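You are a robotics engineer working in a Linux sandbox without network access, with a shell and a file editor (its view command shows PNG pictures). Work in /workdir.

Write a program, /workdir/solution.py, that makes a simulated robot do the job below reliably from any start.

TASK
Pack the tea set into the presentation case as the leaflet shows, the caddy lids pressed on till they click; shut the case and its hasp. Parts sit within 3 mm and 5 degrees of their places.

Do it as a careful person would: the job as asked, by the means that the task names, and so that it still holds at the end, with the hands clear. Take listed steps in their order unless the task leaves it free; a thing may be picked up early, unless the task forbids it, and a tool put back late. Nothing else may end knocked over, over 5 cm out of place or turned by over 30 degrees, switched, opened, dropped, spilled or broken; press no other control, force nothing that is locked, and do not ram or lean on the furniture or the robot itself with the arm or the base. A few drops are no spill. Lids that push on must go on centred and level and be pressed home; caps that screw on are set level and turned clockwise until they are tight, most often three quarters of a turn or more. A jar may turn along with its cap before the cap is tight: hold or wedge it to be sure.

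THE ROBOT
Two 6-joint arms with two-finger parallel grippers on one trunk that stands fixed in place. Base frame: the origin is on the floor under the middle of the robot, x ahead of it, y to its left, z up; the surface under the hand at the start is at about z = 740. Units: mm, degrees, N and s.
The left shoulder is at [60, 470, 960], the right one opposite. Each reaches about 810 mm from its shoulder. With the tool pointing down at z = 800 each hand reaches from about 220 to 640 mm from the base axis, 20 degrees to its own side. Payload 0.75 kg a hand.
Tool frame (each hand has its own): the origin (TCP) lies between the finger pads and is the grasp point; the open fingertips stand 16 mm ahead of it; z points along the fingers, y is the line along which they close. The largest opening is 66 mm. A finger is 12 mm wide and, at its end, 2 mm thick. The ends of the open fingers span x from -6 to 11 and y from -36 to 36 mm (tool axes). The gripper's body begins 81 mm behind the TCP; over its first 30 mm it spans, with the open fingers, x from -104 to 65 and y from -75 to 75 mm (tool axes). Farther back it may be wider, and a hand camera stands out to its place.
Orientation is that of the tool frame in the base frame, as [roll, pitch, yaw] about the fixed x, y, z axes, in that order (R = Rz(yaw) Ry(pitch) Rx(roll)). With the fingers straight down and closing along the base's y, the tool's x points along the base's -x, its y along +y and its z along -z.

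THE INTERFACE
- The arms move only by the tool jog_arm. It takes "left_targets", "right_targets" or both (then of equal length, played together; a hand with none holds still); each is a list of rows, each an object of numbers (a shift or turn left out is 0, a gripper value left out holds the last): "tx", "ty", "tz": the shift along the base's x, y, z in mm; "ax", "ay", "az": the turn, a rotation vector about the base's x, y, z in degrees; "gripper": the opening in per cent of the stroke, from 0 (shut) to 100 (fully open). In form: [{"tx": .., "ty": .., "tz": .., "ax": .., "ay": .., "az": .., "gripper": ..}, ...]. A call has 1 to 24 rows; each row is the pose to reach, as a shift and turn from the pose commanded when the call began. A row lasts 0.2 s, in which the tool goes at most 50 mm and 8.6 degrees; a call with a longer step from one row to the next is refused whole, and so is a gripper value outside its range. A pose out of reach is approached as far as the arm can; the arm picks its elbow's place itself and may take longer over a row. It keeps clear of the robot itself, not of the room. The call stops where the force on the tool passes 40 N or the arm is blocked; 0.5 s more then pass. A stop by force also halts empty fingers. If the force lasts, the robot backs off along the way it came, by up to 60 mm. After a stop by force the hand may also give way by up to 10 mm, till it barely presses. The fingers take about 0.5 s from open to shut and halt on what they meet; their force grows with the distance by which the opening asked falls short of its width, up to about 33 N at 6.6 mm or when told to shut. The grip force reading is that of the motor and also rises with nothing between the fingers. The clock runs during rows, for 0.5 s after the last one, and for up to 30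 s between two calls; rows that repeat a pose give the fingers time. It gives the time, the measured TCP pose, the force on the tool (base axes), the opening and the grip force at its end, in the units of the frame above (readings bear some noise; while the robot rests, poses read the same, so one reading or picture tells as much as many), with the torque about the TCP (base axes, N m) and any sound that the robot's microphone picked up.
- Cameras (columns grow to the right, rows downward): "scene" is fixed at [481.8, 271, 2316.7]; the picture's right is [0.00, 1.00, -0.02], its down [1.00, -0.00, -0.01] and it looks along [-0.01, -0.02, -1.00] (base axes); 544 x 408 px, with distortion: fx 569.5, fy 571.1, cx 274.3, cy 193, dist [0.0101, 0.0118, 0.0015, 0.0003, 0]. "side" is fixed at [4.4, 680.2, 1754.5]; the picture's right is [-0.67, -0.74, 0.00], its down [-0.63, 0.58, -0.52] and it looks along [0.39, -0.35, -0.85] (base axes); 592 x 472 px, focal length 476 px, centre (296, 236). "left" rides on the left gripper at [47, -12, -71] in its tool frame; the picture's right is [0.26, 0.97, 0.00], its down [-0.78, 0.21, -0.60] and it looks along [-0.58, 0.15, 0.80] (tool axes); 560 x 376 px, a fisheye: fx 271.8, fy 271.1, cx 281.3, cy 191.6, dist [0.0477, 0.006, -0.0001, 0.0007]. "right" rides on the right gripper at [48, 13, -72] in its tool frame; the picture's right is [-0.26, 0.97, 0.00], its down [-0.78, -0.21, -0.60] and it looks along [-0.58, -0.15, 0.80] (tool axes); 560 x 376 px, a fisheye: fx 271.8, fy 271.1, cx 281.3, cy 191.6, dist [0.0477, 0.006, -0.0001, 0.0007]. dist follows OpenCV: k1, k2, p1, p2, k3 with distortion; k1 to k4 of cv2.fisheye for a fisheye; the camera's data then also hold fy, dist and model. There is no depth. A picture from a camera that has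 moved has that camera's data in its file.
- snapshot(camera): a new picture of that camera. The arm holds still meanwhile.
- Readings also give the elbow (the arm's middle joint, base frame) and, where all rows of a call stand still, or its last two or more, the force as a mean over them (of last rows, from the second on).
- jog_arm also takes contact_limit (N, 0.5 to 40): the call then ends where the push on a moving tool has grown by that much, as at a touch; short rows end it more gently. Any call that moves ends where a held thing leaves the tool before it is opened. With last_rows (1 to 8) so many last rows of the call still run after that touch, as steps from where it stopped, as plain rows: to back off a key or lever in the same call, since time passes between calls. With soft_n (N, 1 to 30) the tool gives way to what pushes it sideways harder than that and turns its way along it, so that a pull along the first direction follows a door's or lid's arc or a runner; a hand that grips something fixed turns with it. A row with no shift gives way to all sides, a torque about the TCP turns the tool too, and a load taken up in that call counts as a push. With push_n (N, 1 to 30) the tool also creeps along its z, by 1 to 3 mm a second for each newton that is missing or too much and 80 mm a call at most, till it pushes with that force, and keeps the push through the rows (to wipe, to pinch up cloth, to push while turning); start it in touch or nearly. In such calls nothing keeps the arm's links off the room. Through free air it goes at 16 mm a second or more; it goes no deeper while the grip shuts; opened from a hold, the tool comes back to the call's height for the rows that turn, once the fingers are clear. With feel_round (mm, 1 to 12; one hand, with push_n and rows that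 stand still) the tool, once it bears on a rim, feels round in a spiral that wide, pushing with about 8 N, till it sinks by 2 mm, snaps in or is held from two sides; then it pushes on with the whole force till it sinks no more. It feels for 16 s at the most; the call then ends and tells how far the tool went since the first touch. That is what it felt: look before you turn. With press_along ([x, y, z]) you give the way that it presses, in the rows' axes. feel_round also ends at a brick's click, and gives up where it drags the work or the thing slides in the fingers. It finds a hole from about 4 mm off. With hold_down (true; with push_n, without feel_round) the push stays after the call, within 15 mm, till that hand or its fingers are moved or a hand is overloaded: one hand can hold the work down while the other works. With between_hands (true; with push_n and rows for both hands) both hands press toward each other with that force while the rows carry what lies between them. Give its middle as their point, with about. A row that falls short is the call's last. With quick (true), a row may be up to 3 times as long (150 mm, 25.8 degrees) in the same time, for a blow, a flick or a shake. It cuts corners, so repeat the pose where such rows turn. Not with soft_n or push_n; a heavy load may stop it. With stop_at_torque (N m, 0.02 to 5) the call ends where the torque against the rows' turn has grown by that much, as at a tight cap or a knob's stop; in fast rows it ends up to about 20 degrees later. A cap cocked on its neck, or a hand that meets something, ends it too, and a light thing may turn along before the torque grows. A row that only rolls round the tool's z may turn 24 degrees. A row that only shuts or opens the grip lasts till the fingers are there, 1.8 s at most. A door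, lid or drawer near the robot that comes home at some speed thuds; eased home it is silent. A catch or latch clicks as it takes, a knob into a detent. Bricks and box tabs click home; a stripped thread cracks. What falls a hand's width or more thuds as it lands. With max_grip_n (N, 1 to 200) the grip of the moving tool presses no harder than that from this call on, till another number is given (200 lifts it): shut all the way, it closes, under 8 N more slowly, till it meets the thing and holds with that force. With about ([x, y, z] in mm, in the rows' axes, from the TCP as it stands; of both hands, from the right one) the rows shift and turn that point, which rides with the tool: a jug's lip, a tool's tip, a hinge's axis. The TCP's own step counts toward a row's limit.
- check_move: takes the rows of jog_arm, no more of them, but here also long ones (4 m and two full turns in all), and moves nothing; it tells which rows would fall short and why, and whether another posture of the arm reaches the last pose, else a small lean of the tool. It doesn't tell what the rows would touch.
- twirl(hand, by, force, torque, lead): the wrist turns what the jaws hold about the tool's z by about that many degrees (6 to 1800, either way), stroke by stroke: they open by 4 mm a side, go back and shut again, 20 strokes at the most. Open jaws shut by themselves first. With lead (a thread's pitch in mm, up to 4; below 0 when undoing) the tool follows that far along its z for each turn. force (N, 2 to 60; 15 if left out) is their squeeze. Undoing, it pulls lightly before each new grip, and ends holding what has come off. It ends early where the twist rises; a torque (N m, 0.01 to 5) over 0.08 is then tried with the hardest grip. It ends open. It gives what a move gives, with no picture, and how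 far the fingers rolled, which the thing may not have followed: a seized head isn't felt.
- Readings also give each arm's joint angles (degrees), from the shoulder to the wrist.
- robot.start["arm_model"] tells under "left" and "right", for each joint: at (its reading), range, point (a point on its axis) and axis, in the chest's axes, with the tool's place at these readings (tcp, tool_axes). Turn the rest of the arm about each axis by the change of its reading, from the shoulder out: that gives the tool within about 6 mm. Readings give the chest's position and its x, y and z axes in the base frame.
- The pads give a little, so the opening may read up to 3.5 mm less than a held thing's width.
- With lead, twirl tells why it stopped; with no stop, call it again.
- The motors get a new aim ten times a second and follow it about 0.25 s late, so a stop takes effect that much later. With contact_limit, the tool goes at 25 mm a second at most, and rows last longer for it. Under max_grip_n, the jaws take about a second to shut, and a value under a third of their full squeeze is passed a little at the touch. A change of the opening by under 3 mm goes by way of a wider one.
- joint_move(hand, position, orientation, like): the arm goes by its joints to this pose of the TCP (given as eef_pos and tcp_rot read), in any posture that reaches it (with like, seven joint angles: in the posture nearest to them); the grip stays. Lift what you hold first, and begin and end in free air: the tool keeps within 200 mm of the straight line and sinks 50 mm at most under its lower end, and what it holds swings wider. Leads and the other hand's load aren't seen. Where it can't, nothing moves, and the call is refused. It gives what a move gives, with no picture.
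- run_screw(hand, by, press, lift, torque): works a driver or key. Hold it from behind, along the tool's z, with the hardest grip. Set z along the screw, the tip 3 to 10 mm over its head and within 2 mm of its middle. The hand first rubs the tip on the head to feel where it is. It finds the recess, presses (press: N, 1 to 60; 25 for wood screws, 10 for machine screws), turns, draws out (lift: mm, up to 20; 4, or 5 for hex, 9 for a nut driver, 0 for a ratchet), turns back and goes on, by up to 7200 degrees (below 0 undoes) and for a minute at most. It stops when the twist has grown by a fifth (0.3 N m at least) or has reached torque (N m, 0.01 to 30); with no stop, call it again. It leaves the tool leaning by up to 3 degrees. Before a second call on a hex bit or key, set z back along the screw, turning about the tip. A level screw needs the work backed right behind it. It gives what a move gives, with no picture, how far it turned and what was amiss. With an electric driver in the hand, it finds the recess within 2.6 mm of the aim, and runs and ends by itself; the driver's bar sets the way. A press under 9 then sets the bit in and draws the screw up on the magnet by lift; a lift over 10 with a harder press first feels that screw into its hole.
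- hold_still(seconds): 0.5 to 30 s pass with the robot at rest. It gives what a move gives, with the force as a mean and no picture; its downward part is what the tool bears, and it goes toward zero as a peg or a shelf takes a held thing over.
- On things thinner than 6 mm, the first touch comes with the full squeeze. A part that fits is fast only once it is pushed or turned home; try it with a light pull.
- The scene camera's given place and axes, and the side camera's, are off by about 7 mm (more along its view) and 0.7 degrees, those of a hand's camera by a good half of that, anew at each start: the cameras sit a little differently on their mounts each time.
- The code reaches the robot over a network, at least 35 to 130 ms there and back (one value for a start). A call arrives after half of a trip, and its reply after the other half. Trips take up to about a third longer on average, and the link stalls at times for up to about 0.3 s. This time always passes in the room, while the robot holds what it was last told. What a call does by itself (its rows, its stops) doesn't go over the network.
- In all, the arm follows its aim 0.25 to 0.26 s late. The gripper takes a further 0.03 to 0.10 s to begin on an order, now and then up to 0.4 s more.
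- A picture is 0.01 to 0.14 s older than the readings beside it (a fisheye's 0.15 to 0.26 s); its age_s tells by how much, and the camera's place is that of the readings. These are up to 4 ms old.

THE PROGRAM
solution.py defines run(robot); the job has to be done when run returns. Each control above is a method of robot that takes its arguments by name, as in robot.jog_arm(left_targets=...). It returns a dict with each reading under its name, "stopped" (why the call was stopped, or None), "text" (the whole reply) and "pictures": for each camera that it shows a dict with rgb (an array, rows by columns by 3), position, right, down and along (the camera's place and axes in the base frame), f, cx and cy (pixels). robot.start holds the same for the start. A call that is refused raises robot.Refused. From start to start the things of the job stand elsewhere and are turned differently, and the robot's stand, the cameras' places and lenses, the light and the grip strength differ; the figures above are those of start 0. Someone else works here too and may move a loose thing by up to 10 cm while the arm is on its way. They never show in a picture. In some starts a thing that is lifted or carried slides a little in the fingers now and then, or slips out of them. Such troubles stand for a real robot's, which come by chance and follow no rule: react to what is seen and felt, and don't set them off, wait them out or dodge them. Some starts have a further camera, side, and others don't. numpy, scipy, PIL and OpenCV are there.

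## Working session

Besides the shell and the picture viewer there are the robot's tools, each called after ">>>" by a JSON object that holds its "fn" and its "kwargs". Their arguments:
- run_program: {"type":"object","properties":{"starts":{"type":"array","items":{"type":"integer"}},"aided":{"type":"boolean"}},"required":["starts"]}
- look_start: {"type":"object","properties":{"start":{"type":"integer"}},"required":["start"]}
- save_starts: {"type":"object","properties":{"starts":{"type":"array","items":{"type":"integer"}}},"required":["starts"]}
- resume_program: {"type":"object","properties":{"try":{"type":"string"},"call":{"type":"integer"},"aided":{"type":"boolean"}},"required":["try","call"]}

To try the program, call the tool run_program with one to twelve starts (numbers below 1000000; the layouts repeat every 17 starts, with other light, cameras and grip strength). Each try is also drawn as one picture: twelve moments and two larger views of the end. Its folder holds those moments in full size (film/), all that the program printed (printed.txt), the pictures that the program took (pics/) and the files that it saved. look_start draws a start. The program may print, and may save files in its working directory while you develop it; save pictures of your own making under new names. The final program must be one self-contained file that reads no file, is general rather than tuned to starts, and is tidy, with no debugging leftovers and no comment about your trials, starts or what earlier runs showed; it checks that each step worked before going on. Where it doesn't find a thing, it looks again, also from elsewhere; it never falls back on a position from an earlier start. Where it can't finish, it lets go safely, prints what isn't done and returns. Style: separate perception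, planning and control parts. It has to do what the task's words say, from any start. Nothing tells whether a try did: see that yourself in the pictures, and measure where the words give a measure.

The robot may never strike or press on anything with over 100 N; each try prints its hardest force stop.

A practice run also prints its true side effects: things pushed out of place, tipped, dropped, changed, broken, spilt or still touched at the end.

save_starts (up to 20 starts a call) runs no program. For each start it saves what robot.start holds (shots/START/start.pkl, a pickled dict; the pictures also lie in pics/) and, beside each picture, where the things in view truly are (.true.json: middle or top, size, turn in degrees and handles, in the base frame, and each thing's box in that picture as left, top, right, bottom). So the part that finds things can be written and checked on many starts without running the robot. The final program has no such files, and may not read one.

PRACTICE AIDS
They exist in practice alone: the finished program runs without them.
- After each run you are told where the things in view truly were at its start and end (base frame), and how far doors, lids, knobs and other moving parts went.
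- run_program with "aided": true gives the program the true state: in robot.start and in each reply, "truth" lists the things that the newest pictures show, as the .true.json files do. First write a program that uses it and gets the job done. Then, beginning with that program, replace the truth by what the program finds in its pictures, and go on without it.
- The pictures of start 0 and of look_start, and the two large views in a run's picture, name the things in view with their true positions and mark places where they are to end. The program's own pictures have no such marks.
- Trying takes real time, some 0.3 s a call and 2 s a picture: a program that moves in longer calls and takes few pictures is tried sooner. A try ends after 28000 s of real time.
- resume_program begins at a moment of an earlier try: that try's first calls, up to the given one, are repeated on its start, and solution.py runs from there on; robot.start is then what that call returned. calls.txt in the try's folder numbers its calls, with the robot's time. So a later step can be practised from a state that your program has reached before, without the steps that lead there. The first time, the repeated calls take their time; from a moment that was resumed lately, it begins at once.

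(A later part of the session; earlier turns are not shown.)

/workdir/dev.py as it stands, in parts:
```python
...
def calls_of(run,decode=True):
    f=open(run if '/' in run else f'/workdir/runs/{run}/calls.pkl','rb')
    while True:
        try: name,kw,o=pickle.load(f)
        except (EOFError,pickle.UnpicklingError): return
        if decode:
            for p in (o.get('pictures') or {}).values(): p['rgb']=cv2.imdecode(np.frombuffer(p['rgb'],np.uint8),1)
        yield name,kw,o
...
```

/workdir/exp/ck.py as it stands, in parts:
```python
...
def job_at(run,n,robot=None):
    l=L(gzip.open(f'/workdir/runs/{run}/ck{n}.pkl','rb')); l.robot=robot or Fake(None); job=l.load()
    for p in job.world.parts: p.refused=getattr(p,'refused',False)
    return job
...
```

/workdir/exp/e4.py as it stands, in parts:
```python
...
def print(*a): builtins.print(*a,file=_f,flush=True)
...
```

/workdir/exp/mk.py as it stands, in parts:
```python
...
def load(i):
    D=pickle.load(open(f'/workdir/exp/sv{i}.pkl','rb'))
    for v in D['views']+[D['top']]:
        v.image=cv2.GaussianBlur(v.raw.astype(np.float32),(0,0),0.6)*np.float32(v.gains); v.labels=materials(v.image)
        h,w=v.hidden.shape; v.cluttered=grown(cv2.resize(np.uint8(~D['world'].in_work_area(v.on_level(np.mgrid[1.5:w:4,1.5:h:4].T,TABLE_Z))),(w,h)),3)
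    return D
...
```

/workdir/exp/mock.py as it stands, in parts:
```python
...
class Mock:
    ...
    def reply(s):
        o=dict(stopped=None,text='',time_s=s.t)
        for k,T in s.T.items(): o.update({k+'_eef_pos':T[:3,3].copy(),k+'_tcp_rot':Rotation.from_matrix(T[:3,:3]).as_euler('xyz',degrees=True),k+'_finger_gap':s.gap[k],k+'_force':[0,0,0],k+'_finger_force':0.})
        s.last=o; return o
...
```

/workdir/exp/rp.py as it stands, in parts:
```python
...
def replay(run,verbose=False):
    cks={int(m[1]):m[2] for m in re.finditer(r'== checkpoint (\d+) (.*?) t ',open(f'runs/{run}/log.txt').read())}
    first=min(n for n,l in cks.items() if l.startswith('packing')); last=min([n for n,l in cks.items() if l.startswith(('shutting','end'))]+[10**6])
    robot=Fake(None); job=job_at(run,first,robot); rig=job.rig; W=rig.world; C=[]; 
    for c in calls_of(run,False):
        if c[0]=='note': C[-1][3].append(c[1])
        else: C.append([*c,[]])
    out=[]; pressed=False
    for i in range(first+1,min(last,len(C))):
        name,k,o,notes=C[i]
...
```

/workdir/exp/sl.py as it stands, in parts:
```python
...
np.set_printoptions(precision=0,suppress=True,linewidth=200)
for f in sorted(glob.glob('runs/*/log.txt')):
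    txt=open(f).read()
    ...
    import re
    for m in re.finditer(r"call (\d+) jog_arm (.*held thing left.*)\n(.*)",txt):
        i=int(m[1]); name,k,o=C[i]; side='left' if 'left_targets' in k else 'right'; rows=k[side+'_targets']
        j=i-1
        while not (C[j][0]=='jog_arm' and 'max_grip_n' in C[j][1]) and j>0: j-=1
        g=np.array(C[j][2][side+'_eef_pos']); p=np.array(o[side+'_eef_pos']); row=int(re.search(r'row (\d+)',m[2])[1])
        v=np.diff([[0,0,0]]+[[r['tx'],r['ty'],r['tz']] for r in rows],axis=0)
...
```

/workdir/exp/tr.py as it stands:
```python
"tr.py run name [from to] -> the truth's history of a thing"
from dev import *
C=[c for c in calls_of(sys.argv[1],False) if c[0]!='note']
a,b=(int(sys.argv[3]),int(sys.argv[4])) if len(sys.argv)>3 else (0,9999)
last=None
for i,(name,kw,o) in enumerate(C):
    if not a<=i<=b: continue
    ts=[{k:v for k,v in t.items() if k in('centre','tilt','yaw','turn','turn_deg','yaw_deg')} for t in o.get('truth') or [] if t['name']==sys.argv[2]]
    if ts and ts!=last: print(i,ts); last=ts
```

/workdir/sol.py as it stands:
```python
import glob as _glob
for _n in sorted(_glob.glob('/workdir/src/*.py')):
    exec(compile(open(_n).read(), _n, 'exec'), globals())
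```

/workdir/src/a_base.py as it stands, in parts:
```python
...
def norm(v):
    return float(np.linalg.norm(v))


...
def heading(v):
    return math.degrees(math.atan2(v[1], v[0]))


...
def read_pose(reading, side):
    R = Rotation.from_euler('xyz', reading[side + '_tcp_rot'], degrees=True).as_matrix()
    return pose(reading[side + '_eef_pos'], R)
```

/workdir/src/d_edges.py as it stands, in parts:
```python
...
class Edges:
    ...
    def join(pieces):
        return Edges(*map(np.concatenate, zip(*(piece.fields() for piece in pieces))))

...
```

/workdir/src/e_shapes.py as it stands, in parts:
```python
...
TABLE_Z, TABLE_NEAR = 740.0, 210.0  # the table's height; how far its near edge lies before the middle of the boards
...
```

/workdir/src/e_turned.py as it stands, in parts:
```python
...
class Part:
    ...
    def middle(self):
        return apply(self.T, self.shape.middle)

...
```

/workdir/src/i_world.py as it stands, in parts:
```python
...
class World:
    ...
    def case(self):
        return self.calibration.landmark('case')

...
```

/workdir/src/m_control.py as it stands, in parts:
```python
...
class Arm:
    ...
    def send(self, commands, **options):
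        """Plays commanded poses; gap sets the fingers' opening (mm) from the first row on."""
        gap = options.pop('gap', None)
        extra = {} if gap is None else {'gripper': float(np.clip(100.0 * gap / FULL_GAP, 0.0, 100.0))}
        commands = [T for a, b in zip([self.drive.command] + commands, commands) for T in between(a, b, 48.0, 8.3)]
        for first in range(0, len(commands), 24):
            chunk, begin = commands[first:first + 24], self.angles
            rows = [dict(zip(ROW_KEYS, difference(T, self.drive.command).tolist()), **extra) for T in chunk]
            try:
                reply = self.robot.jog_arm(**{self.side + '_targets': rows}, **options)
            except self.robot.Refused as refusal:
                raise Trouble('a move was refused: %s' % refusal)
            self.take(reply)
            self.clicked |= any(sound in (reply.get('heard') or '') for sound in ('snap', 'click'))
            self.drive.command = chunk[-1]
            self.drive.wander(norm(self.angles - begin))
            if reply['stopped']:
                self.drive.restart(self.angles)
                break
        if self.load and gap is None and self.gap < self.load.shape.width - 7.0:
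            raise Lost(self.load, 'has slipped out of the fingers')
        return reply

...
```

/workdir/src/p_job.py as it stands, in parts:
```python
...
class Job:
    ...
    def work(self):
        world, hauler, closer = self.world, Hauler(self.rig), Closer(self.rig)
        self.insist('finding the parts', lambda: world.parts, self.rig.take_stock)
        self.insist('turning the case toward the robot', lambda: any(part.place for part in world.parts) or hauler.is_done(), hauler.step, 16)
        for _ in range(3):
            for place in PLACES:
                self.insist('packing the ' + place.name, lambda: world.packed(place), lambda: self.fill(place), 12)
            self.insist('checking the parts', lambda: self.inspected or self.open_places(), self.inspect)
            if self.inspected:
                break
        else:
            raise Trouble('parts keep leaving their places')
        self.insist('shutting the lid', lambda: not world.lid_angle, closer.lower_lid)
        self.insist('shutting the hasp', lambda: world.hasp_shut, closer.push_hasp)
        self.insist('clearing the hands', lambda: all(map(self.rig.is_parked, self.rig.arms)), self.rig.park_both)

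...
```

```bash
cd /workdir; cat > /tmp/a.py <<'E'
import sys; sys.path.insert(0,'/workdir/exp')
from mk import *
import re
np.set_printoptions(precision=0,suppress=True,linewidth=200)
for f in sorted(glob.glob('runs/*/log.txt')):
    txt=open(f).read()
    if 'has slipped' not in txt: continue
    run=f.split('/')[1]; C=[c for c in calls_of(run,False) if c[0]!='note']
    for m in re.finditer(r"call (\d+) jog_arm (.*held thing left.*)\n.*the (.*) has slipped",txt):
        i=int(m[1]); name,k,o=C[i]; side='left' if 'left_targets' in k else 'right'; p=np.array(o[side+'_eef_pos'])
        out=[]
        for j in (i-2,i-1,i,i+1,i+3,i+6):
            ts=[t for t in C[j][2].get('truth') or [] if m[3].split()[-1] in t['name'].replace('_',' ').split()]
            if ts:
                t=min(ts,key=lambda t:norm((np.array(t['centre'])-p)[:2])); out.append('%s/%s'%(np.array(t['centre']),t.get('tilt')))
        print(run,i,m[3],'tcp',p,'gap',o[side+'_finger_gap'],' '.join(out))
E
./py /tmp/a.py; grep -c "" /dev/null; grep -h "held #" runs/03*/log.txt | awk '{gsub(/[\[\]]/," "); print}' | head -3; cat src/b_arm.py
```

```text
021_start6 52 teapot tcp [470. 466. 884.] gap 24.6 [516. 371. 760.]/0 [464. 500. 864.]/0 [477. 484. 773.]/0 [477. 484. 773.]/0 [477. 484. 773.]/0 [477. 484. 773.]/0
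023_start4 153 saucer tcp [387.  15. 818.] gap 20.7 [332.   4. 747.]/0 [332.   5. 770.]/0 [334.   5. 747.]/0 [334.   5. 747.]/0 [334.   5. 747.]/0 [334.   5. 747.]/0
025_start2 557 scoop tcp [ 399. -138.  850.] gap 0.1 
025_start2 595 scoop tcp [ 428. -172.  818.] gap 0.0 
031_start4 109 infuser tcp [334. 171. 809.] gap 8.2 [329. 175. 756.]/0 [330. 175. 756.]/0 [207. 203. 103.]/26 [282. 105.  20.]/79 [282. 105.  20.]/79 [282. 105.  20.]/79
038_start4 187 red caddy tcp [375. 235. 850.] gap 0.0 [451. 220. 777.]/0 [450. 220. 800.]/0 [379. 269. 777.]/0 [379. 269. 777.]/0 [379. 269. 777.]/0 [379. 269. 777.]/0
038_start4 493 saucer tcp [ 527. -376.  860.] gap 33.1 [ 544. -475.  747.]/0 [ 545. -475.  772.]/0 [ 555. -483.  747.]/0 [ 555. -483.  747.]/0 [ 555. -483.  747.]/0 [ 555. -483.  747.]/0
038_start41 95 teapot tcp [374. 310. 865.] gap 11.7 [314. 348. 773.]/0 [313. 348. 796.]/0 [310. 346. 773.]/0 [310. 346. 773.]/0 [310. 346. 773.]/0 [310. 346. 773.]/0
038_start47 357 saucer tcp [312.  40. 824.] gap 35.8 [277.  57. 747.]/0 [277.  58. 772.]/0 [276.  55. 747.]/0 [276.  55. 747.]/0 [276.  55. 747.]/0 [276.  55. 747.]/0
038_start49 668 cup tcp [489. 190. 861.] gap 28.8 [461. 220. 797.]/52 [461. 220. 820.]/52 [464. 213. 797.]/21 [464. 213. 797.]/21 [464. 213. 797.]/21 [464. 213. 797.]/21
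038_start6 363 saucer tcp [459. 230. 829.] gap 35.7 [456. 235. 779.]/0 [456. 234. 779.]/0 [456. 234. 779.]/0 [456. 234. 779.]/0 [456. 234. 779.]/0 [456. 234. 779.]/0
039_start55 53 sieve tcp [361.  92. 793.] gap 22.7 [359.  91. 749.]/0 [360.  93. 750.]/0 [356.  93. 749.]/0 [356.  93. 749.]/0 [356.  93. 749.]/0 [356.  93. 749.]/0
039_start55 188 infuser tcp [361. 160. 870.] gap 15.6 [329. 175. 756.]/0 [328. 175. 779.]/0 [346. 482.  64.]/91 [550. 868.  23.]/30 [439. 832.  20.]/79 [439. 832.  20.]/79
039_start57 136 sieve tcp [330. 452. 848.] gap 37.5 [352. 478. 758.]/0 [353. 479. 781.]/0 [ -8258.  22549. -60005.]/124 [ -8258.  22549. -60005.]/124 [ -8258.  22549. -60005.]/124 [ -8258.  22549. -60005.]/124
0
   held #62 teapot merit 0.79 d  -0.   0.7  0.2 -0.   0.1 -1.   tilt 0.2 {'c': '143/151', 'r': '7/9'} 
   held #64 teapot merit 0.81 d   0.   0.1  0.1  0.1 -0.  -0.3  tilt 0.2 {'c': '143/150', 'r': '6/8'} 
   held #78 pitcher merit 0.88 d   0.2 -0.3  0.4 -0.1 -0.1  0.   tilt 0.1 {'c': '72/75'} 
# ======================================================================
# The arm's geometry
# ======================================================================

SIDES = ('left', 'right')
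REAL_JOINTS = [0, 1, 3, 4, 5, 6]


def spin(axis, angles):
    """Rotation matrices about the y (1) or z (2) axis for an array of angles."""
    c, s = np.cos(np.radians(angles)), np.sin(np.radians(angles))
    R = np.zeros(np.shape(angles) + (3, 3))
    i, j = (axis + 1) % 3, (axis + 2) % 3
    R[..., axis, axis] = 1.0
    R[..., i, i], R[..., i, j], R[..., j, i], R[..., j, j] = c, -s, s, c
    return R


class Linkage:
    """Kinematics of one arm. Its angles are waist, shoulder, elbow, forearm roll, wrist pitch and tool roll."""
    errors = np.zeros(6)  # how far the joints truly stand beyond what their motors read

    def __init__(self, start, side):
        model = start['arm_model'][side]
        point, at = np.array(model['point'], float), np.array(model['at'], float)
        self.side = side
        self.shoulder = point[1] + np.round(np.array(start['chest position'], float) / 5) * 5
        upper = point[3] - point[1]
        self.upper = norm(upper)
        self.bend = angle_between(upper, UP) * np.sign(upper[0]) - at[1]
        self.fore = norm(point[5] - point[3])
        self.hand = norm(np.array(model['tcp']) - point[5])
        mirror = np.sign(model['axis'][0][2])
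        self.signs = vec(mirror, 1, 1, mirror, 1, mirror)
        self.limits = np.sort(np.array(model['range'], float)[REAL_JOINTS] * self.signs[:, None], 1)

    def angles(self, reading):
        return np.array(reading[self.side + '_joint angles'], float)[REAL_JOINTS] * self.signs

    def frames(self, a):
        """Elbow, wrist, the forearm's axes and the tool's pose."""
        waist = spin(2, a[..., 0])
        elbow = self.shoulder + (waist @ spin(1, a[..., 1] + self.bend))[..., 2] * self.upper
        fore = waist @ spin(1, a[..., 1] + a[..., 2]) @ spin(2, a[..., 3])
        wrist = elbow + fore[..., 2] * self.fore
        T = np.zeros(a.shape[:-1] + (4, 4))
        T[..., :3, :3] = fore @ spin(1, a[..., 4]) @ spin(2, a[..., 5])
        T[..., :3, 3] = wrist + T[..., :3, 2] * self.hand
        T[..., 3, 3] = 1.0
        return elbow, wrist, fore, T

    def tool(self, a):
        return self.frames(a)[3]

    def balls(self, a):
        """For each row of angles, the middles of balls that enclose the elbow's housing and the forearm; and their radii."""
        elbow, wrist = self.frames(a)[:2]
        waist = spin(2, a[:, 0])
        knee = self.shoulder + (waist @ spin(1, a[:, 1]))[..., 2] * self.upper * math.cos(math.radians(self.bend))
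        forearm = elbow[:, None] + vec(0.0, 0.15, 0.35, 0.52, 0.68, 0.85)[:, None] * (wrist - elbow)[:, None]
        housing, across = np.hstack([knee[:, None], forearm[:, :2]]), 28.0 * waist[:, None, :, 1]
        return np.hstack([housing - across, housing + across, forearm[:, 2:]]), np.repeat([26.0, 34.0, 45.0], [6, 2, 2])

    def loads(self, a):
        """How gravity loads each joint, in units of what it bears with its link level."""
        elbow, _, fore, T = self.frames(a)
        across = spin(2, a[..., 0])[..., 1]
        hand = np.cross(T[..., :3, 2], -UP)
        forearm = np.cross(fore[..., 2], -UP) + 0.4 * hand
        upper = np.cross(unit(elbow - self.shoulder), -UP) + 0.7 * forearm
        moments = [0 * hand, upper * across, forearm * across, hand * fore[..., 2], hand * fore[..., 1], 0 * hand]
        return np.stack(moments, -1).sum(-2)

    def solve(self, T):
        """Angles for the poses, and how many millimetres of reach or degrees of travel each leaves to spare."""
        d = T[..., :3, 3] - T[..., :3, 2] * self.hand - self.shoulder
        out, span = np.hypot(d[..., 0], d[..., 1]), np.linalg.norm(d, axis=-1)
        u, f = self.upper, self.fore
        lift = np.degrees(np.arccos(np.clip((u * u + span ** 2 - f * f) / (2 * u * span), -1, 1)))
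        fold = np.degrees(np.arccos(np.clip((span ** 2 - u * u - f * f) / (2 * u * f), -1, 1)))
        waist = np.degrees(np.arctan2(d[..., 1], d[..., 0]))
        shoulder = np.degrees(np.arctan2(out, d[..., 2])) - lift - self.bend
        elbow = fold + self.bend
        W = np.swapaxes(spin(2, waist) @ spin(1, shoulder + elbow), -1, -2) @ T[..., :3, :3]
        a = np.stack([waist, shoulder, elbow,
                      np.degrees(np.arctan2(W[..., 1, 2], W[..., 0, 2])),
                      np.degrees(np.arccos(np.clip(W[..., 2, 2], -1, 1))),
                      np.degrees(np.arctan2(W[..., 2, 1], -W[..., 2, 0]))], -1)
        travel = np.minimum(a - self.errors - self.limits[:, 0], self.limits[:, 1] - a + self.errors) - 0.5
        spare = np.minimum.reduce([u + f - span, 1.5 * travel.min(-1), a[..., 4] - 6.0,
                                   110.0 - np.abs(a[..., 3])])
        return a, spare

    def azimuth(self, point):
        return heading(point - self.shoulder)

    def distance(self, point):
        return norm((point - self.shoulder)[:2])
```

```bash
cd /workdir; cat > /tmp/a.py <<'E'
import sys; sys.path.insert(0,'/workdir/exp')
from ck import *
import re
for run,i in (('031_start4',109),('039_start55',188),('038_start4',187)):
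    C=[c for c in calls_of(run,False) if c[0]!='note']; name,k,o=C[i]; side='left' if 'left_targets' in k else 'right'
    print(run,side,'tool x',np.round(read_pose(o,side)[:3,0]*100),'z',np.round(read_pose(o,side)[:3,2]*100))
for f in sorted(glob.glob('runs/03[1489]*/log.txt')):
    run=f.split('/')[1]; txt=open(f).read()
    cks=sorted(int(os.path.basename(f)[2:-4]) for f in glob.glob(f'/workdir/runs/{run}/ck*.pkl'))
    try: w=job_at(run,cks[2]).world
    except Exception as e: continue
    edge=w.middle[0]-TABLE_NEAR
    legs=re.findall(r' leg (.*?) (left|right) risk.*tilt \d+ (.*)',txt)
    print(run,'case-edge %.0f'%(w.case[0,3]-edge),len(legs),[(l[0][:4],round(float(l[2].strip('[] ').split()[0])-edge)) for l in legs if l[2]!='final'])
E
./py /tmp/a.py | sed "s/[()']//g" | cut -c1-220; cat exp/mock.py | head -80
```

```text
031_start4 left tool x [-70.  70.  17.] z [-12.  13. -99.]
039_start55 left tool x [-47.  87.  15.] z [-10.  12. -99.]
038_start4 left tool x [-83.  56.   1.] z [  -1.    1. -100.]
031_start10 case-edge 224 28 [red , 33, gree, 33, gree, 34, sauc, 34, cup , 34, cup , 83, scoo, 34]
031_start13 case-edge 256 24 [gree, 33, sauc, 33, sauc, 33, cup , 33, cup , 33, scoo, 33]
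031_start15 case-edge 327 27 [sauc, 107, cup , 35, cup , 84, cup , 84, scoo, 36]
031_start16 case-edge 409 25 [teap, 34, pitc, 34, teap, 35, red , 35, gree, 35, gree, 35]
031_start4 case-edge 253 3 []
031_start5 case-edge 253 25 [sauc, 36, sauc, 36, cup , 36, cup , 36, cup , 199, scoo, 37]
034_start0 case-edge 246 4 [infu, 178]
034_start11 case-edge 299 23 [red , 35, gree, 35, gree, 35, sauc, 35, scoo, 34]
034_start12 case-edge 196 28 [red , 34, gree, 34, red , 34, gree, 34, sauc, 34]
034_start14 case-edge 242 27 [pitc, 34, red , 34, gree, 34, red , 34, gree, 34, cup , 194]
034_start6 case-edge 183 4 []
034_start8 case-edge 234 25 [teap, 59, red , 35, gree, 35, red , 35, gree, 35, sauc, 34, cup , 34]
038_start0 case-edge 246 25 [infu, 30, sauc, 34, cup , 34, cup , 34, cup , 34, scoo, 34]
038_start4 case-edge 253 21 [red , 34, red , 34, red , 34, gree, 34, red , 34, gree, 34]
038_start41 case-edge 302 31 [red , 34, gree, 34, red , 34, gree, 34, cup , 34]
038_start47 case-edge 211 29 [gree, 34, sauc, 35, sauc, 35, cup , 35, scoo, 35]
038_start49 case-edge 327 26 [sauc, 107, cup , 83, cup , 57]
038_start6 case-edge 181 13 []
039_start52 case-edge 320 24 [red , 37, gree, 36, gree, 37, sauc, 38, scoo, 36]
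039_start53 case-edge 345 29 [red , 35, gree, 34, gree, 34, red , 34, red , 34, gree, 34, gree, 34, sauc, 34, sauc, 34, scoo, 33]
039_start55 case-edge 253 3 []
039_start57 case-edge 179 4 []
039_start58 case-edge 293 26 [red , 34, gree, 34, red , 34, gree, 34, cup , 34]
039_start66 case-edge 327 23 [sauc, 106, cup , 36, cup , 82, scoo, 34]
"planning-level dry run: perfect arms, perception stubbed"
import sys,types
from mk import *
import sol
G=vars(sol)
class Mock:
    class Refused(Exception): pass
    def __init__(s,rig,start):
        s.rig=rig; s.start=start; s.n=0; s.t=0; s.snaps=0
        s.T={a.side:a.linkage.tool(a.angles) for a in rig.arms}; s.gap={a.side:66. for a in rig.arms}; s.last=s.reply()
        for a in rig.arms: a.drive.command=s.T[a.side]; a.robot=s; a.drive.x[:]=0; a.drive.learn=lambda *a:None; a.drive.restart=lambda *a:None
        rig.robot=rig.eyes.robot=s
    def note(s,*a,**k): pass
    def reply(s):
        o=dict(stopped=None,text='',time_s=s.t)
        for k,T in s.T.items(): o.update({k+'_eef_pos':T[:3,3].copy(),k+'_tcp_rot':Rotation.from_matrix(T[:3,:3]).as_euler('xyz',degrees=True),k+'_finger_gap':s.gap[k],k+'_force':[0,0,0],k+'_finger_force':0.})
        s.last=o; return o
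    def jog_arm(s,**k):
        s.n+=1
        for side in SIDES:
            rows=k.get(side+'_targets')
            if rows:
                assert len(rows)<=24; s.t+=.2*len(rows)+.5; r=rows[-1]; s.T[side]=moved(s.T[side],np.array([r.get(x,0) for x in ROW_KEYS]))
                if 'gripper' in r:
                    s.gap0=s.gap[side]; s.gap[side]=r['gripper']*.66
                    if r['gripper']==0 and 'max_grip_n' in k:
                        arm=s.rig.arms[side=='right']; p=min(s.rig.world.parts,key=lambda p:norm(p.middle-arm.pose[:3,3]))
                        s.gap[side]=26 if s.rig.world.lid_touched else p.shape.width-1 if k['max_grip_n']<100 else s.gap0-14
        o=s.reply()
        o['heard']='snap' if s.n%2==0 else None
        return o
    def hold_still(s,**k): return s.reply()
    def snapshot(s,camera):
        s.n+=1; s.snaps+=1; p=dict(s.start['pictures'][camera])
        if camera!='scene':
            C=s.T[camera]@s.rig.calibration.base[camera]; p.update(position=C[:3,3],right=C[:3,0],down=C[:3,1],along=C[:3,2])
        return dict(s.reply(),pictures={camera:p})
DEEP='deep' in sys.argv
def stub(name,f):
    orig=G[name]
    def g(*a,**k):
        if DEEP: orig(*a,**k)
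        return f(*a,**k)
    G[name]=g
stub('see_again',lambda w,v,p,*a,**k:Part(p.shape,w.dropped(p.shape,pose(p.T[:3,3],turn_onto(p.T[:3,2],UP)@p.T[:3,:3])) if 1<p.tilt<22 and getattr(p,'touched',0) else p.T,.9))
stub('see_packed',lambda w,v,p,*a,**k:Part(p.shape,p.T,.9))
def _ih(v,tool,shape,hold): return Part(shape,tool@hold,.9)
stub('see_in_hand',_ih)
_carry=Arm.carry
def carry(s,p,h):
    if p: p.touched=1
    _carry(s,p,h)
Arm.carry=carry
def locate(s,v): v.support={}; v.astray=[]; v.anchor=s.world.case
Eyes.locate=locate
VERB='v' in sys.argv
G['say']=lambda *a:print(*a) if VERB or not str(a[0]).startswith('  ') else None
G['dev_trouble']=lambda e:(print('!!',e),isinstance(e,Trouble) or __import__('traceback').print_exc())
G['dev_view']=G['checkpoint']=G['dev_note']=G['dev_snap']=lambda *a,**k:None
def _hasp(w,v):
    w.looks=getattr(w,'looks',0)+1; return (5,np.zeros(3)) if w.looks<3 else (90,np.zeros(3))
G['see_hasp']=_hasp
def mock_rig(i):
    rig,D=rig_of(i); return rig,Mock(rig,next(calls_of(RUNS[i]))[2])

def stock(s): raise SystemExit('stock wanted: '+str([x.name for x in s.world.missing()]))
Rig.take_stock=stock
def bearings(s):
    for a in s.arms: s.park(a)
Rig.get_bearings=bearings
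def mock_job(i):
    rig,m=mock_rig(i); rig.world.unknown=[]; rig.world.lid_touched=rig.world.hasp_shut=False; job=Job.__new__(Job); job.rig=rig; job.world=rig.world; job.handler=Handler(rig); job.inspected=False; return job,m
if __name__=='__main__':
    for i in [int(a) for a in sys.argv[1:] if a.isdigit()]:
        job,m=mock_job(i); t0=time.process_time(); print('=====',i,job.world.case[:2,3],job.world.middle[:2])
        if 'haul' in sys.argv: G['PLACES']=[]
        try: job.work()
        except (Trouble,SystemExit) as e: print('FAILED',e)
        print('calls',m.n,'cpu %.0f'%(time.process_time()-t0),flush=True)
```

```bash
cd /workdir; grep -n "PAD_X\|TABLE_NEAR" src/*.py | cut -c1-190; sed -n '/checkpoint 10[0-9]/,/slipped/p' runs/031_start4/log.txt | tail -8 | cut -c1-150; sed -n '/checkpoint 17[0-9]/,/slipped/p' runs/039_start55/log.txt | tail -8 | cut -c1-150; grep -n "trouble\|checkpoint" runs/039_start58/log.txt | cut -c1-120 | awk '{printf "%s | ", $0}' | sed 's/== checkpoint //g; s/packing the //g; s/ t [0-9.]* cpu [0-9]*//g'
```

```text
src/e_shapes.py:6:TABLE_Z, TABLE_NEAR = 740.0, 210.0  # the table's height; how far its near edge lies before the middle of the boards
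src/e_shapes.py:137:PAD_X = 3.0
src/i_world.py:98:        inside = (offset[..., 0] > -TABLE_NEAR - 3) & (offset[..., 0] < 400) & (offset[..., 1] > -595) & (offset[..., 1] < 575)
src/i_world.py:192:        return [block((self.middle[0] - TABLE_NEAR - 15, -1500, 0), (1500, 1500, TABLE_Z)), self.case_solids(case)[0]] + [
src/j_find.py:122:                lowest = points[:, 2].min(where=points[:, 0] > min(world.middle[0] - TABLE_NEAR, spot[0] - 5.0), initial=np.inf)
src/l_grasp.py:18:    pad = pose(-vec(PAD_X, 0.0, depth))
src/l_haul.py:83:    tip = pose(-vec(PAD_X, 0.0, 16.0))
src/l_shut.py:16:                     for angle, share in zip(angles, angles / LID_OPEN)]) @ pose(-vec(PAD_X, 0.0, 7.5))
== checkpoint 102 packing the infuser t 206.1 cpu 49
 leg infuser left risk 0.28 lean 10 tilt 0 final
   hover #105 infuser merit 0.89 d [ 0.5 -1.  -0.4  0.   0.   2.4] tilt 0.0 {'c': '78/80', 'l': '21/22'} 
   reached [-0.1  1.1  0.1]
   grip [ 0.1  0.6 -0.5] gap 43.7 width 45.82608695652174
   call 109 jog_arm {'stopped': 'stopped in row 4 (left hand): the held thing left the tool; the commanded pose is now the measured one'}
!! trouble: the infuser has slipped out of the fingers 
 leg infuser left risk 0.27 lean 10 tilt 0 final
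   hover #179 infuser merit 0.88 d [-0.9 -0.3 -0.3  0.   0.   1.5] tilt 0.0 {'c': '86/90', 'l': '24/25'} 
   hover #181 infuser merit 0.84 d [-0.1 -0.3 -0.2  0.  -0.   0. ] tilt 0.0 {'c': '41/43', 'l': '19/20'} 
   reached [-1.   1.5 -0.7]
   grip [-0.9 -0.   0.2] gap 44.0 width 45.82608695652174
   put risk 0.09
   call 188 jog_arm {'stopped': 'stopped in row 8 (left hand): the held thing left the tool; the commanded pose is now the measured one', 'heard': 'th
!! trouble: the infuser has slipped out of the fingers 
1:0 finding the parts | 6:52 turning the case toward the robot | 15:67 turning the case toward the robot | 26:83 turning the case toward the robot | 35:102 teapot | 42:!! trouble: the teapot cannot be set down as it is held  | 49:120 teapot | 64:140 pitcher | 79:163 infuser | 94:186 sieve | 108:210 teapot lid | 123:227 red caddy | 134:243 red caddy | 137:!! trouble: the red caddy is not where it was  | 140:279 red caddy | 156:297 green caddy | 167:317 green caddy | 183:344 red lid | 194:360 red lid | 212:384 green lid | 223:400 green lid | 241:426 saucer 1 | 256:446 saucer 2 | 271:464 saucer 3 | 286:486 saucer 4 | 301:505 cup 1 | 312:523 cup 1 | 327:542 cup 2 | 343:567 cup 3 | 357:585 cup 4 | 373:609 cup 4 | 387:627 scoop | 417:!! trouble: the scoop is not seen where it was set down  | 420:710 scoop | 423:!! trouble: the scoop is not found  | 425:750 scoop | 428:!! trouble: the scoop is not found  | 430:791 scoop | 433:!! trouble: the scoop is not found  | 435:833 scoop | 438:!! trouble: the scoop is not found  | 439:871 giving up | 441:874 end | 
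```

```bash
cd /workdir; sed -n '35,50p;387,420p' runs/039_start58/log.txt | cut -c1-190; ./py exp/tr.py 039_start58 "tea scoop" 600 720 | head -20;  ./py - <<'E'
import sys; sys.path.insert(0,'/workdir/exp')
from dev import *
C=[c for c in calls_of('039_start58',False) if c[0]!='note']
print([t['name'] for t in C[640][2]['truth']])
E
```

```text
== checkpoint 102 packing the teapot t 256.6 cpu 67
 leg teapot left risk 0.63 lean 10 tilt 0 final
   hover #104 teapot merit 0.73 d [ 1.3  2.4  0.6 -0.   0.  -0.3] tilt 0.0 {'c': '18/20', 'l': '47/48'} 
   hover #106 teapot merit 0.75 d [ 0.  -0.1  0.2 -0.   0.   0.1] tilt 0.0 {'c': '12/13', 'l': '41/42'} 
   reached [ 0.6  0.3 -2. ]
   grip [ 1.6 -0.1 -2.1] gap 59.4 width 59.45
   put risk inf
!! trouble: the teapot cannot be set down as it is held 
   case seen [(101280, 100.0)]
   put risk 0.07
   held #115 teapot merit 0.80 d [ 0.1  0.8 -0.3  0.4 -0.1  0. ] tilt 0.6 {'c': '27/30', 'l': '59/61'} 
   above [-0.8 -0.6 -0.4] stop 0.0
   lowered [-0.9 -0.9  0.6] aim 0.0
   left #120 teapot merit 0.75 d [-1.2 -0.8  0.5  0.   0.  -0.2] tilt 0.0 {'c': '83/94', 'l': '69/70'} 
== checkpoint 120 packing the teapot t 284.3 cpu 70
 leg teapot left risk 0.59 lean 10 tilt 0 final
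== checkpoint 627 packing the scoop t 1085.3 cpu 120
 leg scoop right risk 0.62 lean 0 tilt 0 final
   hover #629 scoop merit 0.87 d [ 4.2 -0.9 -0.5  0.  -0.  -0. ] tilt 0.0 {'r': '29/30'} 
   hover #631 scoop merit 0.91 d [ 0.6 -0.2 -0.2  0.  -0.   0. ] tilt 0.0 {'r': '14/15'} 
   reached [-1.3  0.3 -1.2]
   grip [-1.3  0.9 -0.9] gap 23.6 width 24.2
   put risk 0.33
   held #638 scoop merit 0.86 d [ 0.5 -0.3  0.2 -0.1 -0.4 -0.1] tilt 0.5 {'c': '40/48', 'l': '16/19'} 
   held #640 scoop merit 0.88 d [-0.  -0.1  0.   0.1  0.  -0. ] tilt 0.6 {'c': '37/47'} 
   way [ 0. -1. -0.] [-999.2    7.2]
   above [-0.4  0.3  1.2] stop 0.0
   entered [1.6 0.1 3.2] entry 7.5 turn [ 0.1  0.1 -0.3]
   lowered [1.1 1.  3.2] aim 0.0
   lowered [1.3 1.3 5.1] aim -3.2
   put risk 0.35
   held #646 scoop merit 0.87 d [ 0.1 -0.7  0.2 -3.7 -0.4  0. ] tilt 3.7 {'c': '34/44', 'l': '5/6'} 
   way [ 0. -1.  0.] [   7.2 -999.2]
   call 648 jog_arm {'right hand out of reach, approached as far as the arm can': 'row 13 (row 13: joint 6 at its end (1 is at the shoulder); short by 1.0 mm and 5.0 degrees)'}
   above [1.7 2.5 8.1] stop 0.0
   entered [4.1 0.5 6.2] entry 7.5 turn [  0.7  -2.8 -38.7]
   lowered [ 3.   3.1 12. ] aim -0.5
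   put risk 0.30
   held #657 scoop merit 0.80 d [-0.8 -0.6  5.6 -0.5  1.6 -0.1] tilt 1.4 {'c': '23/34'} 
   held #660 scoop merit 0.90 d [-0.2 -0.2  0.2  0.  -0.1 -0. ] tilt 1.7 {'c': '29/37', 'l': '7/8'} 
   way [ 0. -1. -0.] [-999.2    3.9]
   above [-2.4  1.6 -0.1] stop 5.7
   entered [-2.2  0.9  5.7] entry 7.5 turn [ -0.5   1.4 -38.5]
   wedged 26.5 4.349494489605377
   left #673 scoop merit 0.38 d [-4.  -0.4  0.1 -0.3  0.2 -0.1] tilt 0.3 {'c': '64/83', 'r': '39/40'} 
   again #678 scoop merit 0.38 d [-4.4 -2.3 -0.1 -0.2  0.5  0.2] tilt 0.5 {'c': '70/87', 'l': '53/56', 'r': '9/10'} 
!! trouble: the scoop is not seen where it was set down 
   case seen [(67128, 100.0)]
  stock [] unsure 0 spots 0 missing ['scoop']
== checkpoint 710 packing the scoop t 1265.7 cpu 130
['presentation case', 'teapot', 'infuser', 'teapot lid', 'pitcher', 'tea sieve', 'red caddy', 'green caddy', 'bamboo saucer', 'flowered cup', 'bamboo saucer', 'flowered cup', 'bamboo saucer', 'flowered cup', 'bamboo saucer', 'flowered cup']
```

```bash
cd /workdir; ./py - <<'E'
import sys; sys.path.insert(0,'/workdir/exp')
from ck import *
C=[c for c in calls_of('039_start58',False) if c[0]!='note']
print(C[0][2]['arm_model']['right']['range'])
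job=job_at('039_start58',627); w=job.world; print('case',w.case[:3,3],heading(w.case[:3,0]),'errors',job.rig.arms[1].linkage.errors, job.rig.arms[1].linkage.limits.T)
for i in range(634,674):
    n,k,o=C[i]
    if n=='jog_arm': print(i,len(k['right_targets']),np.array(o['right_eef_pos']),np.array(o['right_joint angles']),o['right_finger_gap'],np.array(o['right_force']))
E
cat src/g_calibration.py | sed -n 1,110p
```

```text
[[-175.0, 175.0], [-104.0, 70.0], [0.0, 0.0], [2.0, 178.0], [-175.0, 175.0], [-105.0, 126.0], [-175.0, 175.0]]
case [476.1  19.7 740. ] -88.77142900701904 errors [ 0.5 -0.  -0.3 -0.3 -0.8 -1.9] [[-175. -104.    2. -175. -105. -175.]
 [ 175.   70.  178.  175.  126.  175.]]
634 1 [ 568.3 -394.9  771.3] [ 8.1 46.6  0.  73.9  0.8 60.6 24.6] 23.6 [ 2.6  0.9 -0.3]
635 4 [ 567.9 -394.4  794.5] [ 8.1 44.2  0.  73.4  0.9 63.5 24.6] 23.6 [ 2.7  0.5 -5.7]
636 24 [389.4   3.6 877.2] [ 55.2  56.2   0.   33.8   0.   91.6 -34.1] 23.6 [-3.9 -5.   1. ]
637 4 [398.9  16.5 823.3] [ 55.1  66.    0.   24.9   0.   90.7 -34.1] 23.6 [ -7.7 -12.2   1.3]
639 4 [399.8  12.4 807. ] [ 54.7  65.9   0.   28.3   0.3  87.9 -34.1] 23.6 [-1.1 -2.1  1.4]
641 3 [399.9  14.9 810.1] [ 54.2  61.6   0.   36.1   2.1  81.5 -35. ] 23.6 [13.4 19.4 -4.6]
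642 12 [401.8  14.2 799.1] [ 54.6  66.1   0.   29.4   0.5  85.9 -34. ] 23.6 [ -8.7 -15.1   1.3]
643 3 [401.3  15.1 799.1] [ 54.7  66.2   0.   29.2   0.4  85.8 -34. ] 23.6 [ 7.2 10.7 -2.8]
644 4 [401.3  15.4 800.9] [ 54.7  65.5   0.   30.3   0.4  85.1 -34.2] 23.6 [ -8.2 -10.9  -0.5]
645 3 [400.4  13.9 811.4] [ 54.8  65.3   0.   28.6   0.4  87.6 -34. ] 23.6 [ 2.1  2.3 -4.8]
647 24 [401.7  11.6 808.9] [  54.9   64.9    0.    29.8   -0.7   86.9 -129.5] 23.5 [ 5.8  8.7 -4.6]
648 24 [402.1  11.2 810.4] [  55.    63.6    0.    32.1   -1.2   85.3 -175.1] 23.5 [ 0.8  1.2 -3.5]
649 11 [400.6  12.8 811.5] [  55.1   63.6    0.    32.    -0.9   85.2 -175.1] 23.5 [11.  16.7 -1.6]
650 11 [400.4  13.5 815. ] [  55.2   63.5    0.    31.4   -0.9   85.8 -175. ] 23.5 [ 9.  13.1 -0.3]
651 11 [400.7  13.8 816.4] [  55.2   63.5    0.    31.2   -0.9   85.9 -175.1] 23.5 [-5.6 -7.4 -1.3]
652 11 [400.6  14.6 816.6] [  55.2   63.5    0.    31.2   -0.8   85.7 -175.1] 23.5 [ 8.6 11.7 -1.4]
653 24 [399.7   9.9 802.4] [  55.    62.2    0.    36.4   -0.9   81.9 -175.2] 23.5 [12.7 19.2 -1.6]
654 5 [403.   12.1 801.9] [  55.6   69.4    0.    22.2   -2.9   91.3 -174.5] 23.5 [ -7.5 -12.5   6.8]
655 15 [402.   14.5 807.7] [  55.7   69.7    0.    20.5   -2.6   92.4 -174.6] 23.5 [-4.  -5.2  0.7]
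656 14 [399.8  11.4 812.5] [  55.7   70.7    0.    17.7   -2.6   95.5 -174.8] 23.5 [ 8.  10.9 -5.3]
658 24 [402.6  16.3 827.7] [ 54.2  70.9   0.   14.3   1.8  96.8 -63.3] 23.5 [2.4 2.6 0.8]
659 19 [399.3  14.2 804.9] [53.9 62.6  0.  35.2  3.2 82.2  2.9] 23.5 [14.1 19.9 -3.8]
661 16 [398.2  16.3 803.1] [53.5 59.8  0.  41.2  5.  76.7  1.8] 23.5 [11.5 14.7 -3.1]
662 11 [398.2  16.6 802.6] [53.6 59.9  0.  41.2  4.9 76.5  2.1] 23.5 [ -9.3 -13.5   1.8]
663 11 [399.5  15.2 801.8] [53.4 60.1  0.  40.9  4.8 76.9  1.8] 23.5 [ -9.5 -12.8   1.2]
664 11 [398.9  15.2 801.5] [53.5 60.1  0.  41.   4.9 76.8  2.1] 23.5 [-4.9 -5.3  1.5]
665 11 [399.   15.8 802.6] [53.5 60.2  0.  40.5  4.8 77.3  1.9] 23.5 [-11.2 -14.2   1.3]
666 24 [399.1  12.1 796.1] [53.8 62.7  0.  36.8  3.2 80.6  3. ] 20.9 [-10.3 -15.3   1.5]
667 3 [399.2  14.  795.5] [54.  62.9  0.  36.5  3.  80.4  3.2] 21.0 [-10.  -15.9   1.2]
668 1 [400.7  12.2 794.2] [53.8 62.8  0.  36.9  3.  80.2  4.5] 26.5 [7.7 9.7 1.1]
669 1 [400.4  12.9 794.5] [53.8 62.8  0.  36.9  3.  80.1  3.1] 21.3 [3.3 4.4 0.4]
670 7 [400.3  14.8 800.3] [53.9 62.   0.  37.3  3.2 79.8 41.5] 21.3 [ 2.2  3.  -4. ]
671 1 [399.7  13.7 797.4] [53.9 62.   0.  37.9  3.2 79.3 41.5] 31.2 [ 3.1  6.4 -0.6]
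672 11 [399.2  11.3 858.9] [53.8 57.8  0.  34.4  3.  86.8 80.2] 31.2 [ 2.4  2.7 -4.6]

# ======================================================================
# Perception: a Kalman filter on the arms' errors, the cameras' mounts and the fixed landmarks
# ======================================================================

def small_poses(steps):
    """Poses of an array of shifts and rotation vectors."""
    T = np.zeros(steps.shape[:-1] + (4, 4))
    T[..., :3, :3] = Rotation.from_rotvec(steps[..., 3:].reshape(-1, 3), degrees=True).as_matrix().reshape(
        steps.shape[:-1] + (3, 3))
    T[..., :3, 3] = steps[..., :3]
    T[..., 3, 3] = 1.0
    return T


def table_poses(places):
    """Poses on the table of an array of x, y and yaw."""
    zero = np.zeros(places.shape[:-1] + (1,))
    return small_poses(np.concatenate([places[..., :2], zero + TABLE_Z, zero, zero, places[..., 2:]], -1))


class Calibration:
    """Knows where the tools and cameras truly are, and the poses of the case and the boards."""

    JOINT_ERROR = [2.0, 2.0, 2.0, 3.0, 3.0, 3.0]
    SLACK = vec(0.15, 0.15, 0.15, 0.2, 0.2, 0.2)
    SLACK_TRAVEL = 25.0

    def __init__(self, start, linkages):
        self.linkages = linkages
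        self.blocks, self.x, self.P = {}, np.zeros(0), np.zeros((0, 0))
        self.base, self.last_angles = {}, {}
        for side in SIDES:
            self.base[side] = inverse(read_pose(start, side)) @ camera_pose(start['pictures'][side])
            self.last_angles[side] = linkages[side].angles(start)
            self._add((side, 'joints'), self.JOINT_ERROR)
            self._add((side, 'sag'), [0.5, 0.5, 0.5, 0.5])
            self._add((side, 'stand'), [1.0, 1.0, 3.0, 0.1, 0.1, 0.1])
            self._add((side, 'slack'), self.SLACK)
            self._add((side, 'mount'), [3.5, 3.5, 3.5, 0.3, 0.3, 0.3])
        self.base['scene'] = camera_pose(start['pictures']['scene'])
        self._add(('scene', 'mount'), [6.0, 6.0, 12.0, 0.6, 0.6, 0.6])

    def _add(self, name, sigmas):
        n, m = len(self.x), len(sigmas)
        self.blocks[name] = slice(n, n + m)
        self.x = np.r_[self.x, np.zeros(m)]
        self.P = np.pad(self.P, (0, m))
        self.P[n:, n:] = np.diag(np.square(sigmas))

    def _part(self, name, x=None):
        return (self.x if x is None else x)[..., self.blocks[name]]

    def loosen(self, name, sigmas):
        block = self.blocks[name]
        self.P[block, block] += np.diag(np.square(sigmas))

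    def set_landmark(self, name, T, sigmas=(25.0, 25.0, 5.0)):
        if name not in self.blocks:
            self._add(name, sigmas)
        block = self.blocks[name]
        self.x[block] = T[0, 3], T[1, 3], heading(T[:3, 0])
        self.P[block], self.P[:, block] = 0.0, 0.0
        self.loosen(name, sigmas)

    def landmark(self, name, x=None):
        return table_poses(self._part(name, x))

    def joint_errors(self, side, angles, x=None):
        errors = self._part((side, 'joints'), x) + self._part((side, 'slack'), x) + 0 * angles
        errors[..., 1:5] += self._part((side, 'sag'), x) * self.linkages[side].loads(angles)[..., 1:5]
        return errors

    def stand(self, side, x=None):
        shoulder = pose(self.linkages[side].shoulder)
        return shoulder @ small_poses(self._part((side, 'stand'), x)) @ inverse(shoulder)

    def tool(self, side, angles, x=None):
        """The tool's true pose at the angles that the motors read."""
        return self.stand(side, x) @ self.linkages[side].tool(angles + self.joint_errors(side, angles, x))

    def angles_for(self, side, T):
        """The angles that the motors have to read for the tool to be at T, and the reach to spare."""
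        true, spare = self.linkages[side].solve(inverse(self.stand(side)) @ T)
        return true - self.joint_errors(side, true - self._part((side, 'joints'))), spare

    def mount(self, name, x=None):
        return self.base[name] @ small_poses(self._part((name, 'mount'), x))

    def seat_camera(self, side, position):
        self.x[self.blocks[side, 'mount']][:3] = apply(inverse(self.base[side]), position)

    def state(self):
        return self.x.copy(), self.P.copy()

    def restore(self, state):
        self.x, self.P = (array.copy() for array in state)

    def forget_slack(self, side, keep):
        block = self.blocks[side, 'slack']
        self.x[block] *= keep
        self.P[block] *= keep
        self.P[:, block] *= keep
        self.loosen((side, 'slack'), self.SLACK * math.sqrt(1 - keep ** 2))

    def travel(self, side, angles):
        """The part of a joint's error that the model leaves out is forgotten as the arm moves."""
        self.forget_slack(side, 0.9 * math.exp(-norm(angles - self.last_angles[side]) / self.SLACK_TRAVEL))
        self.last_angles[side] = angles
        self.linkages[side].errors = self.joint_errors(side, angles)
```

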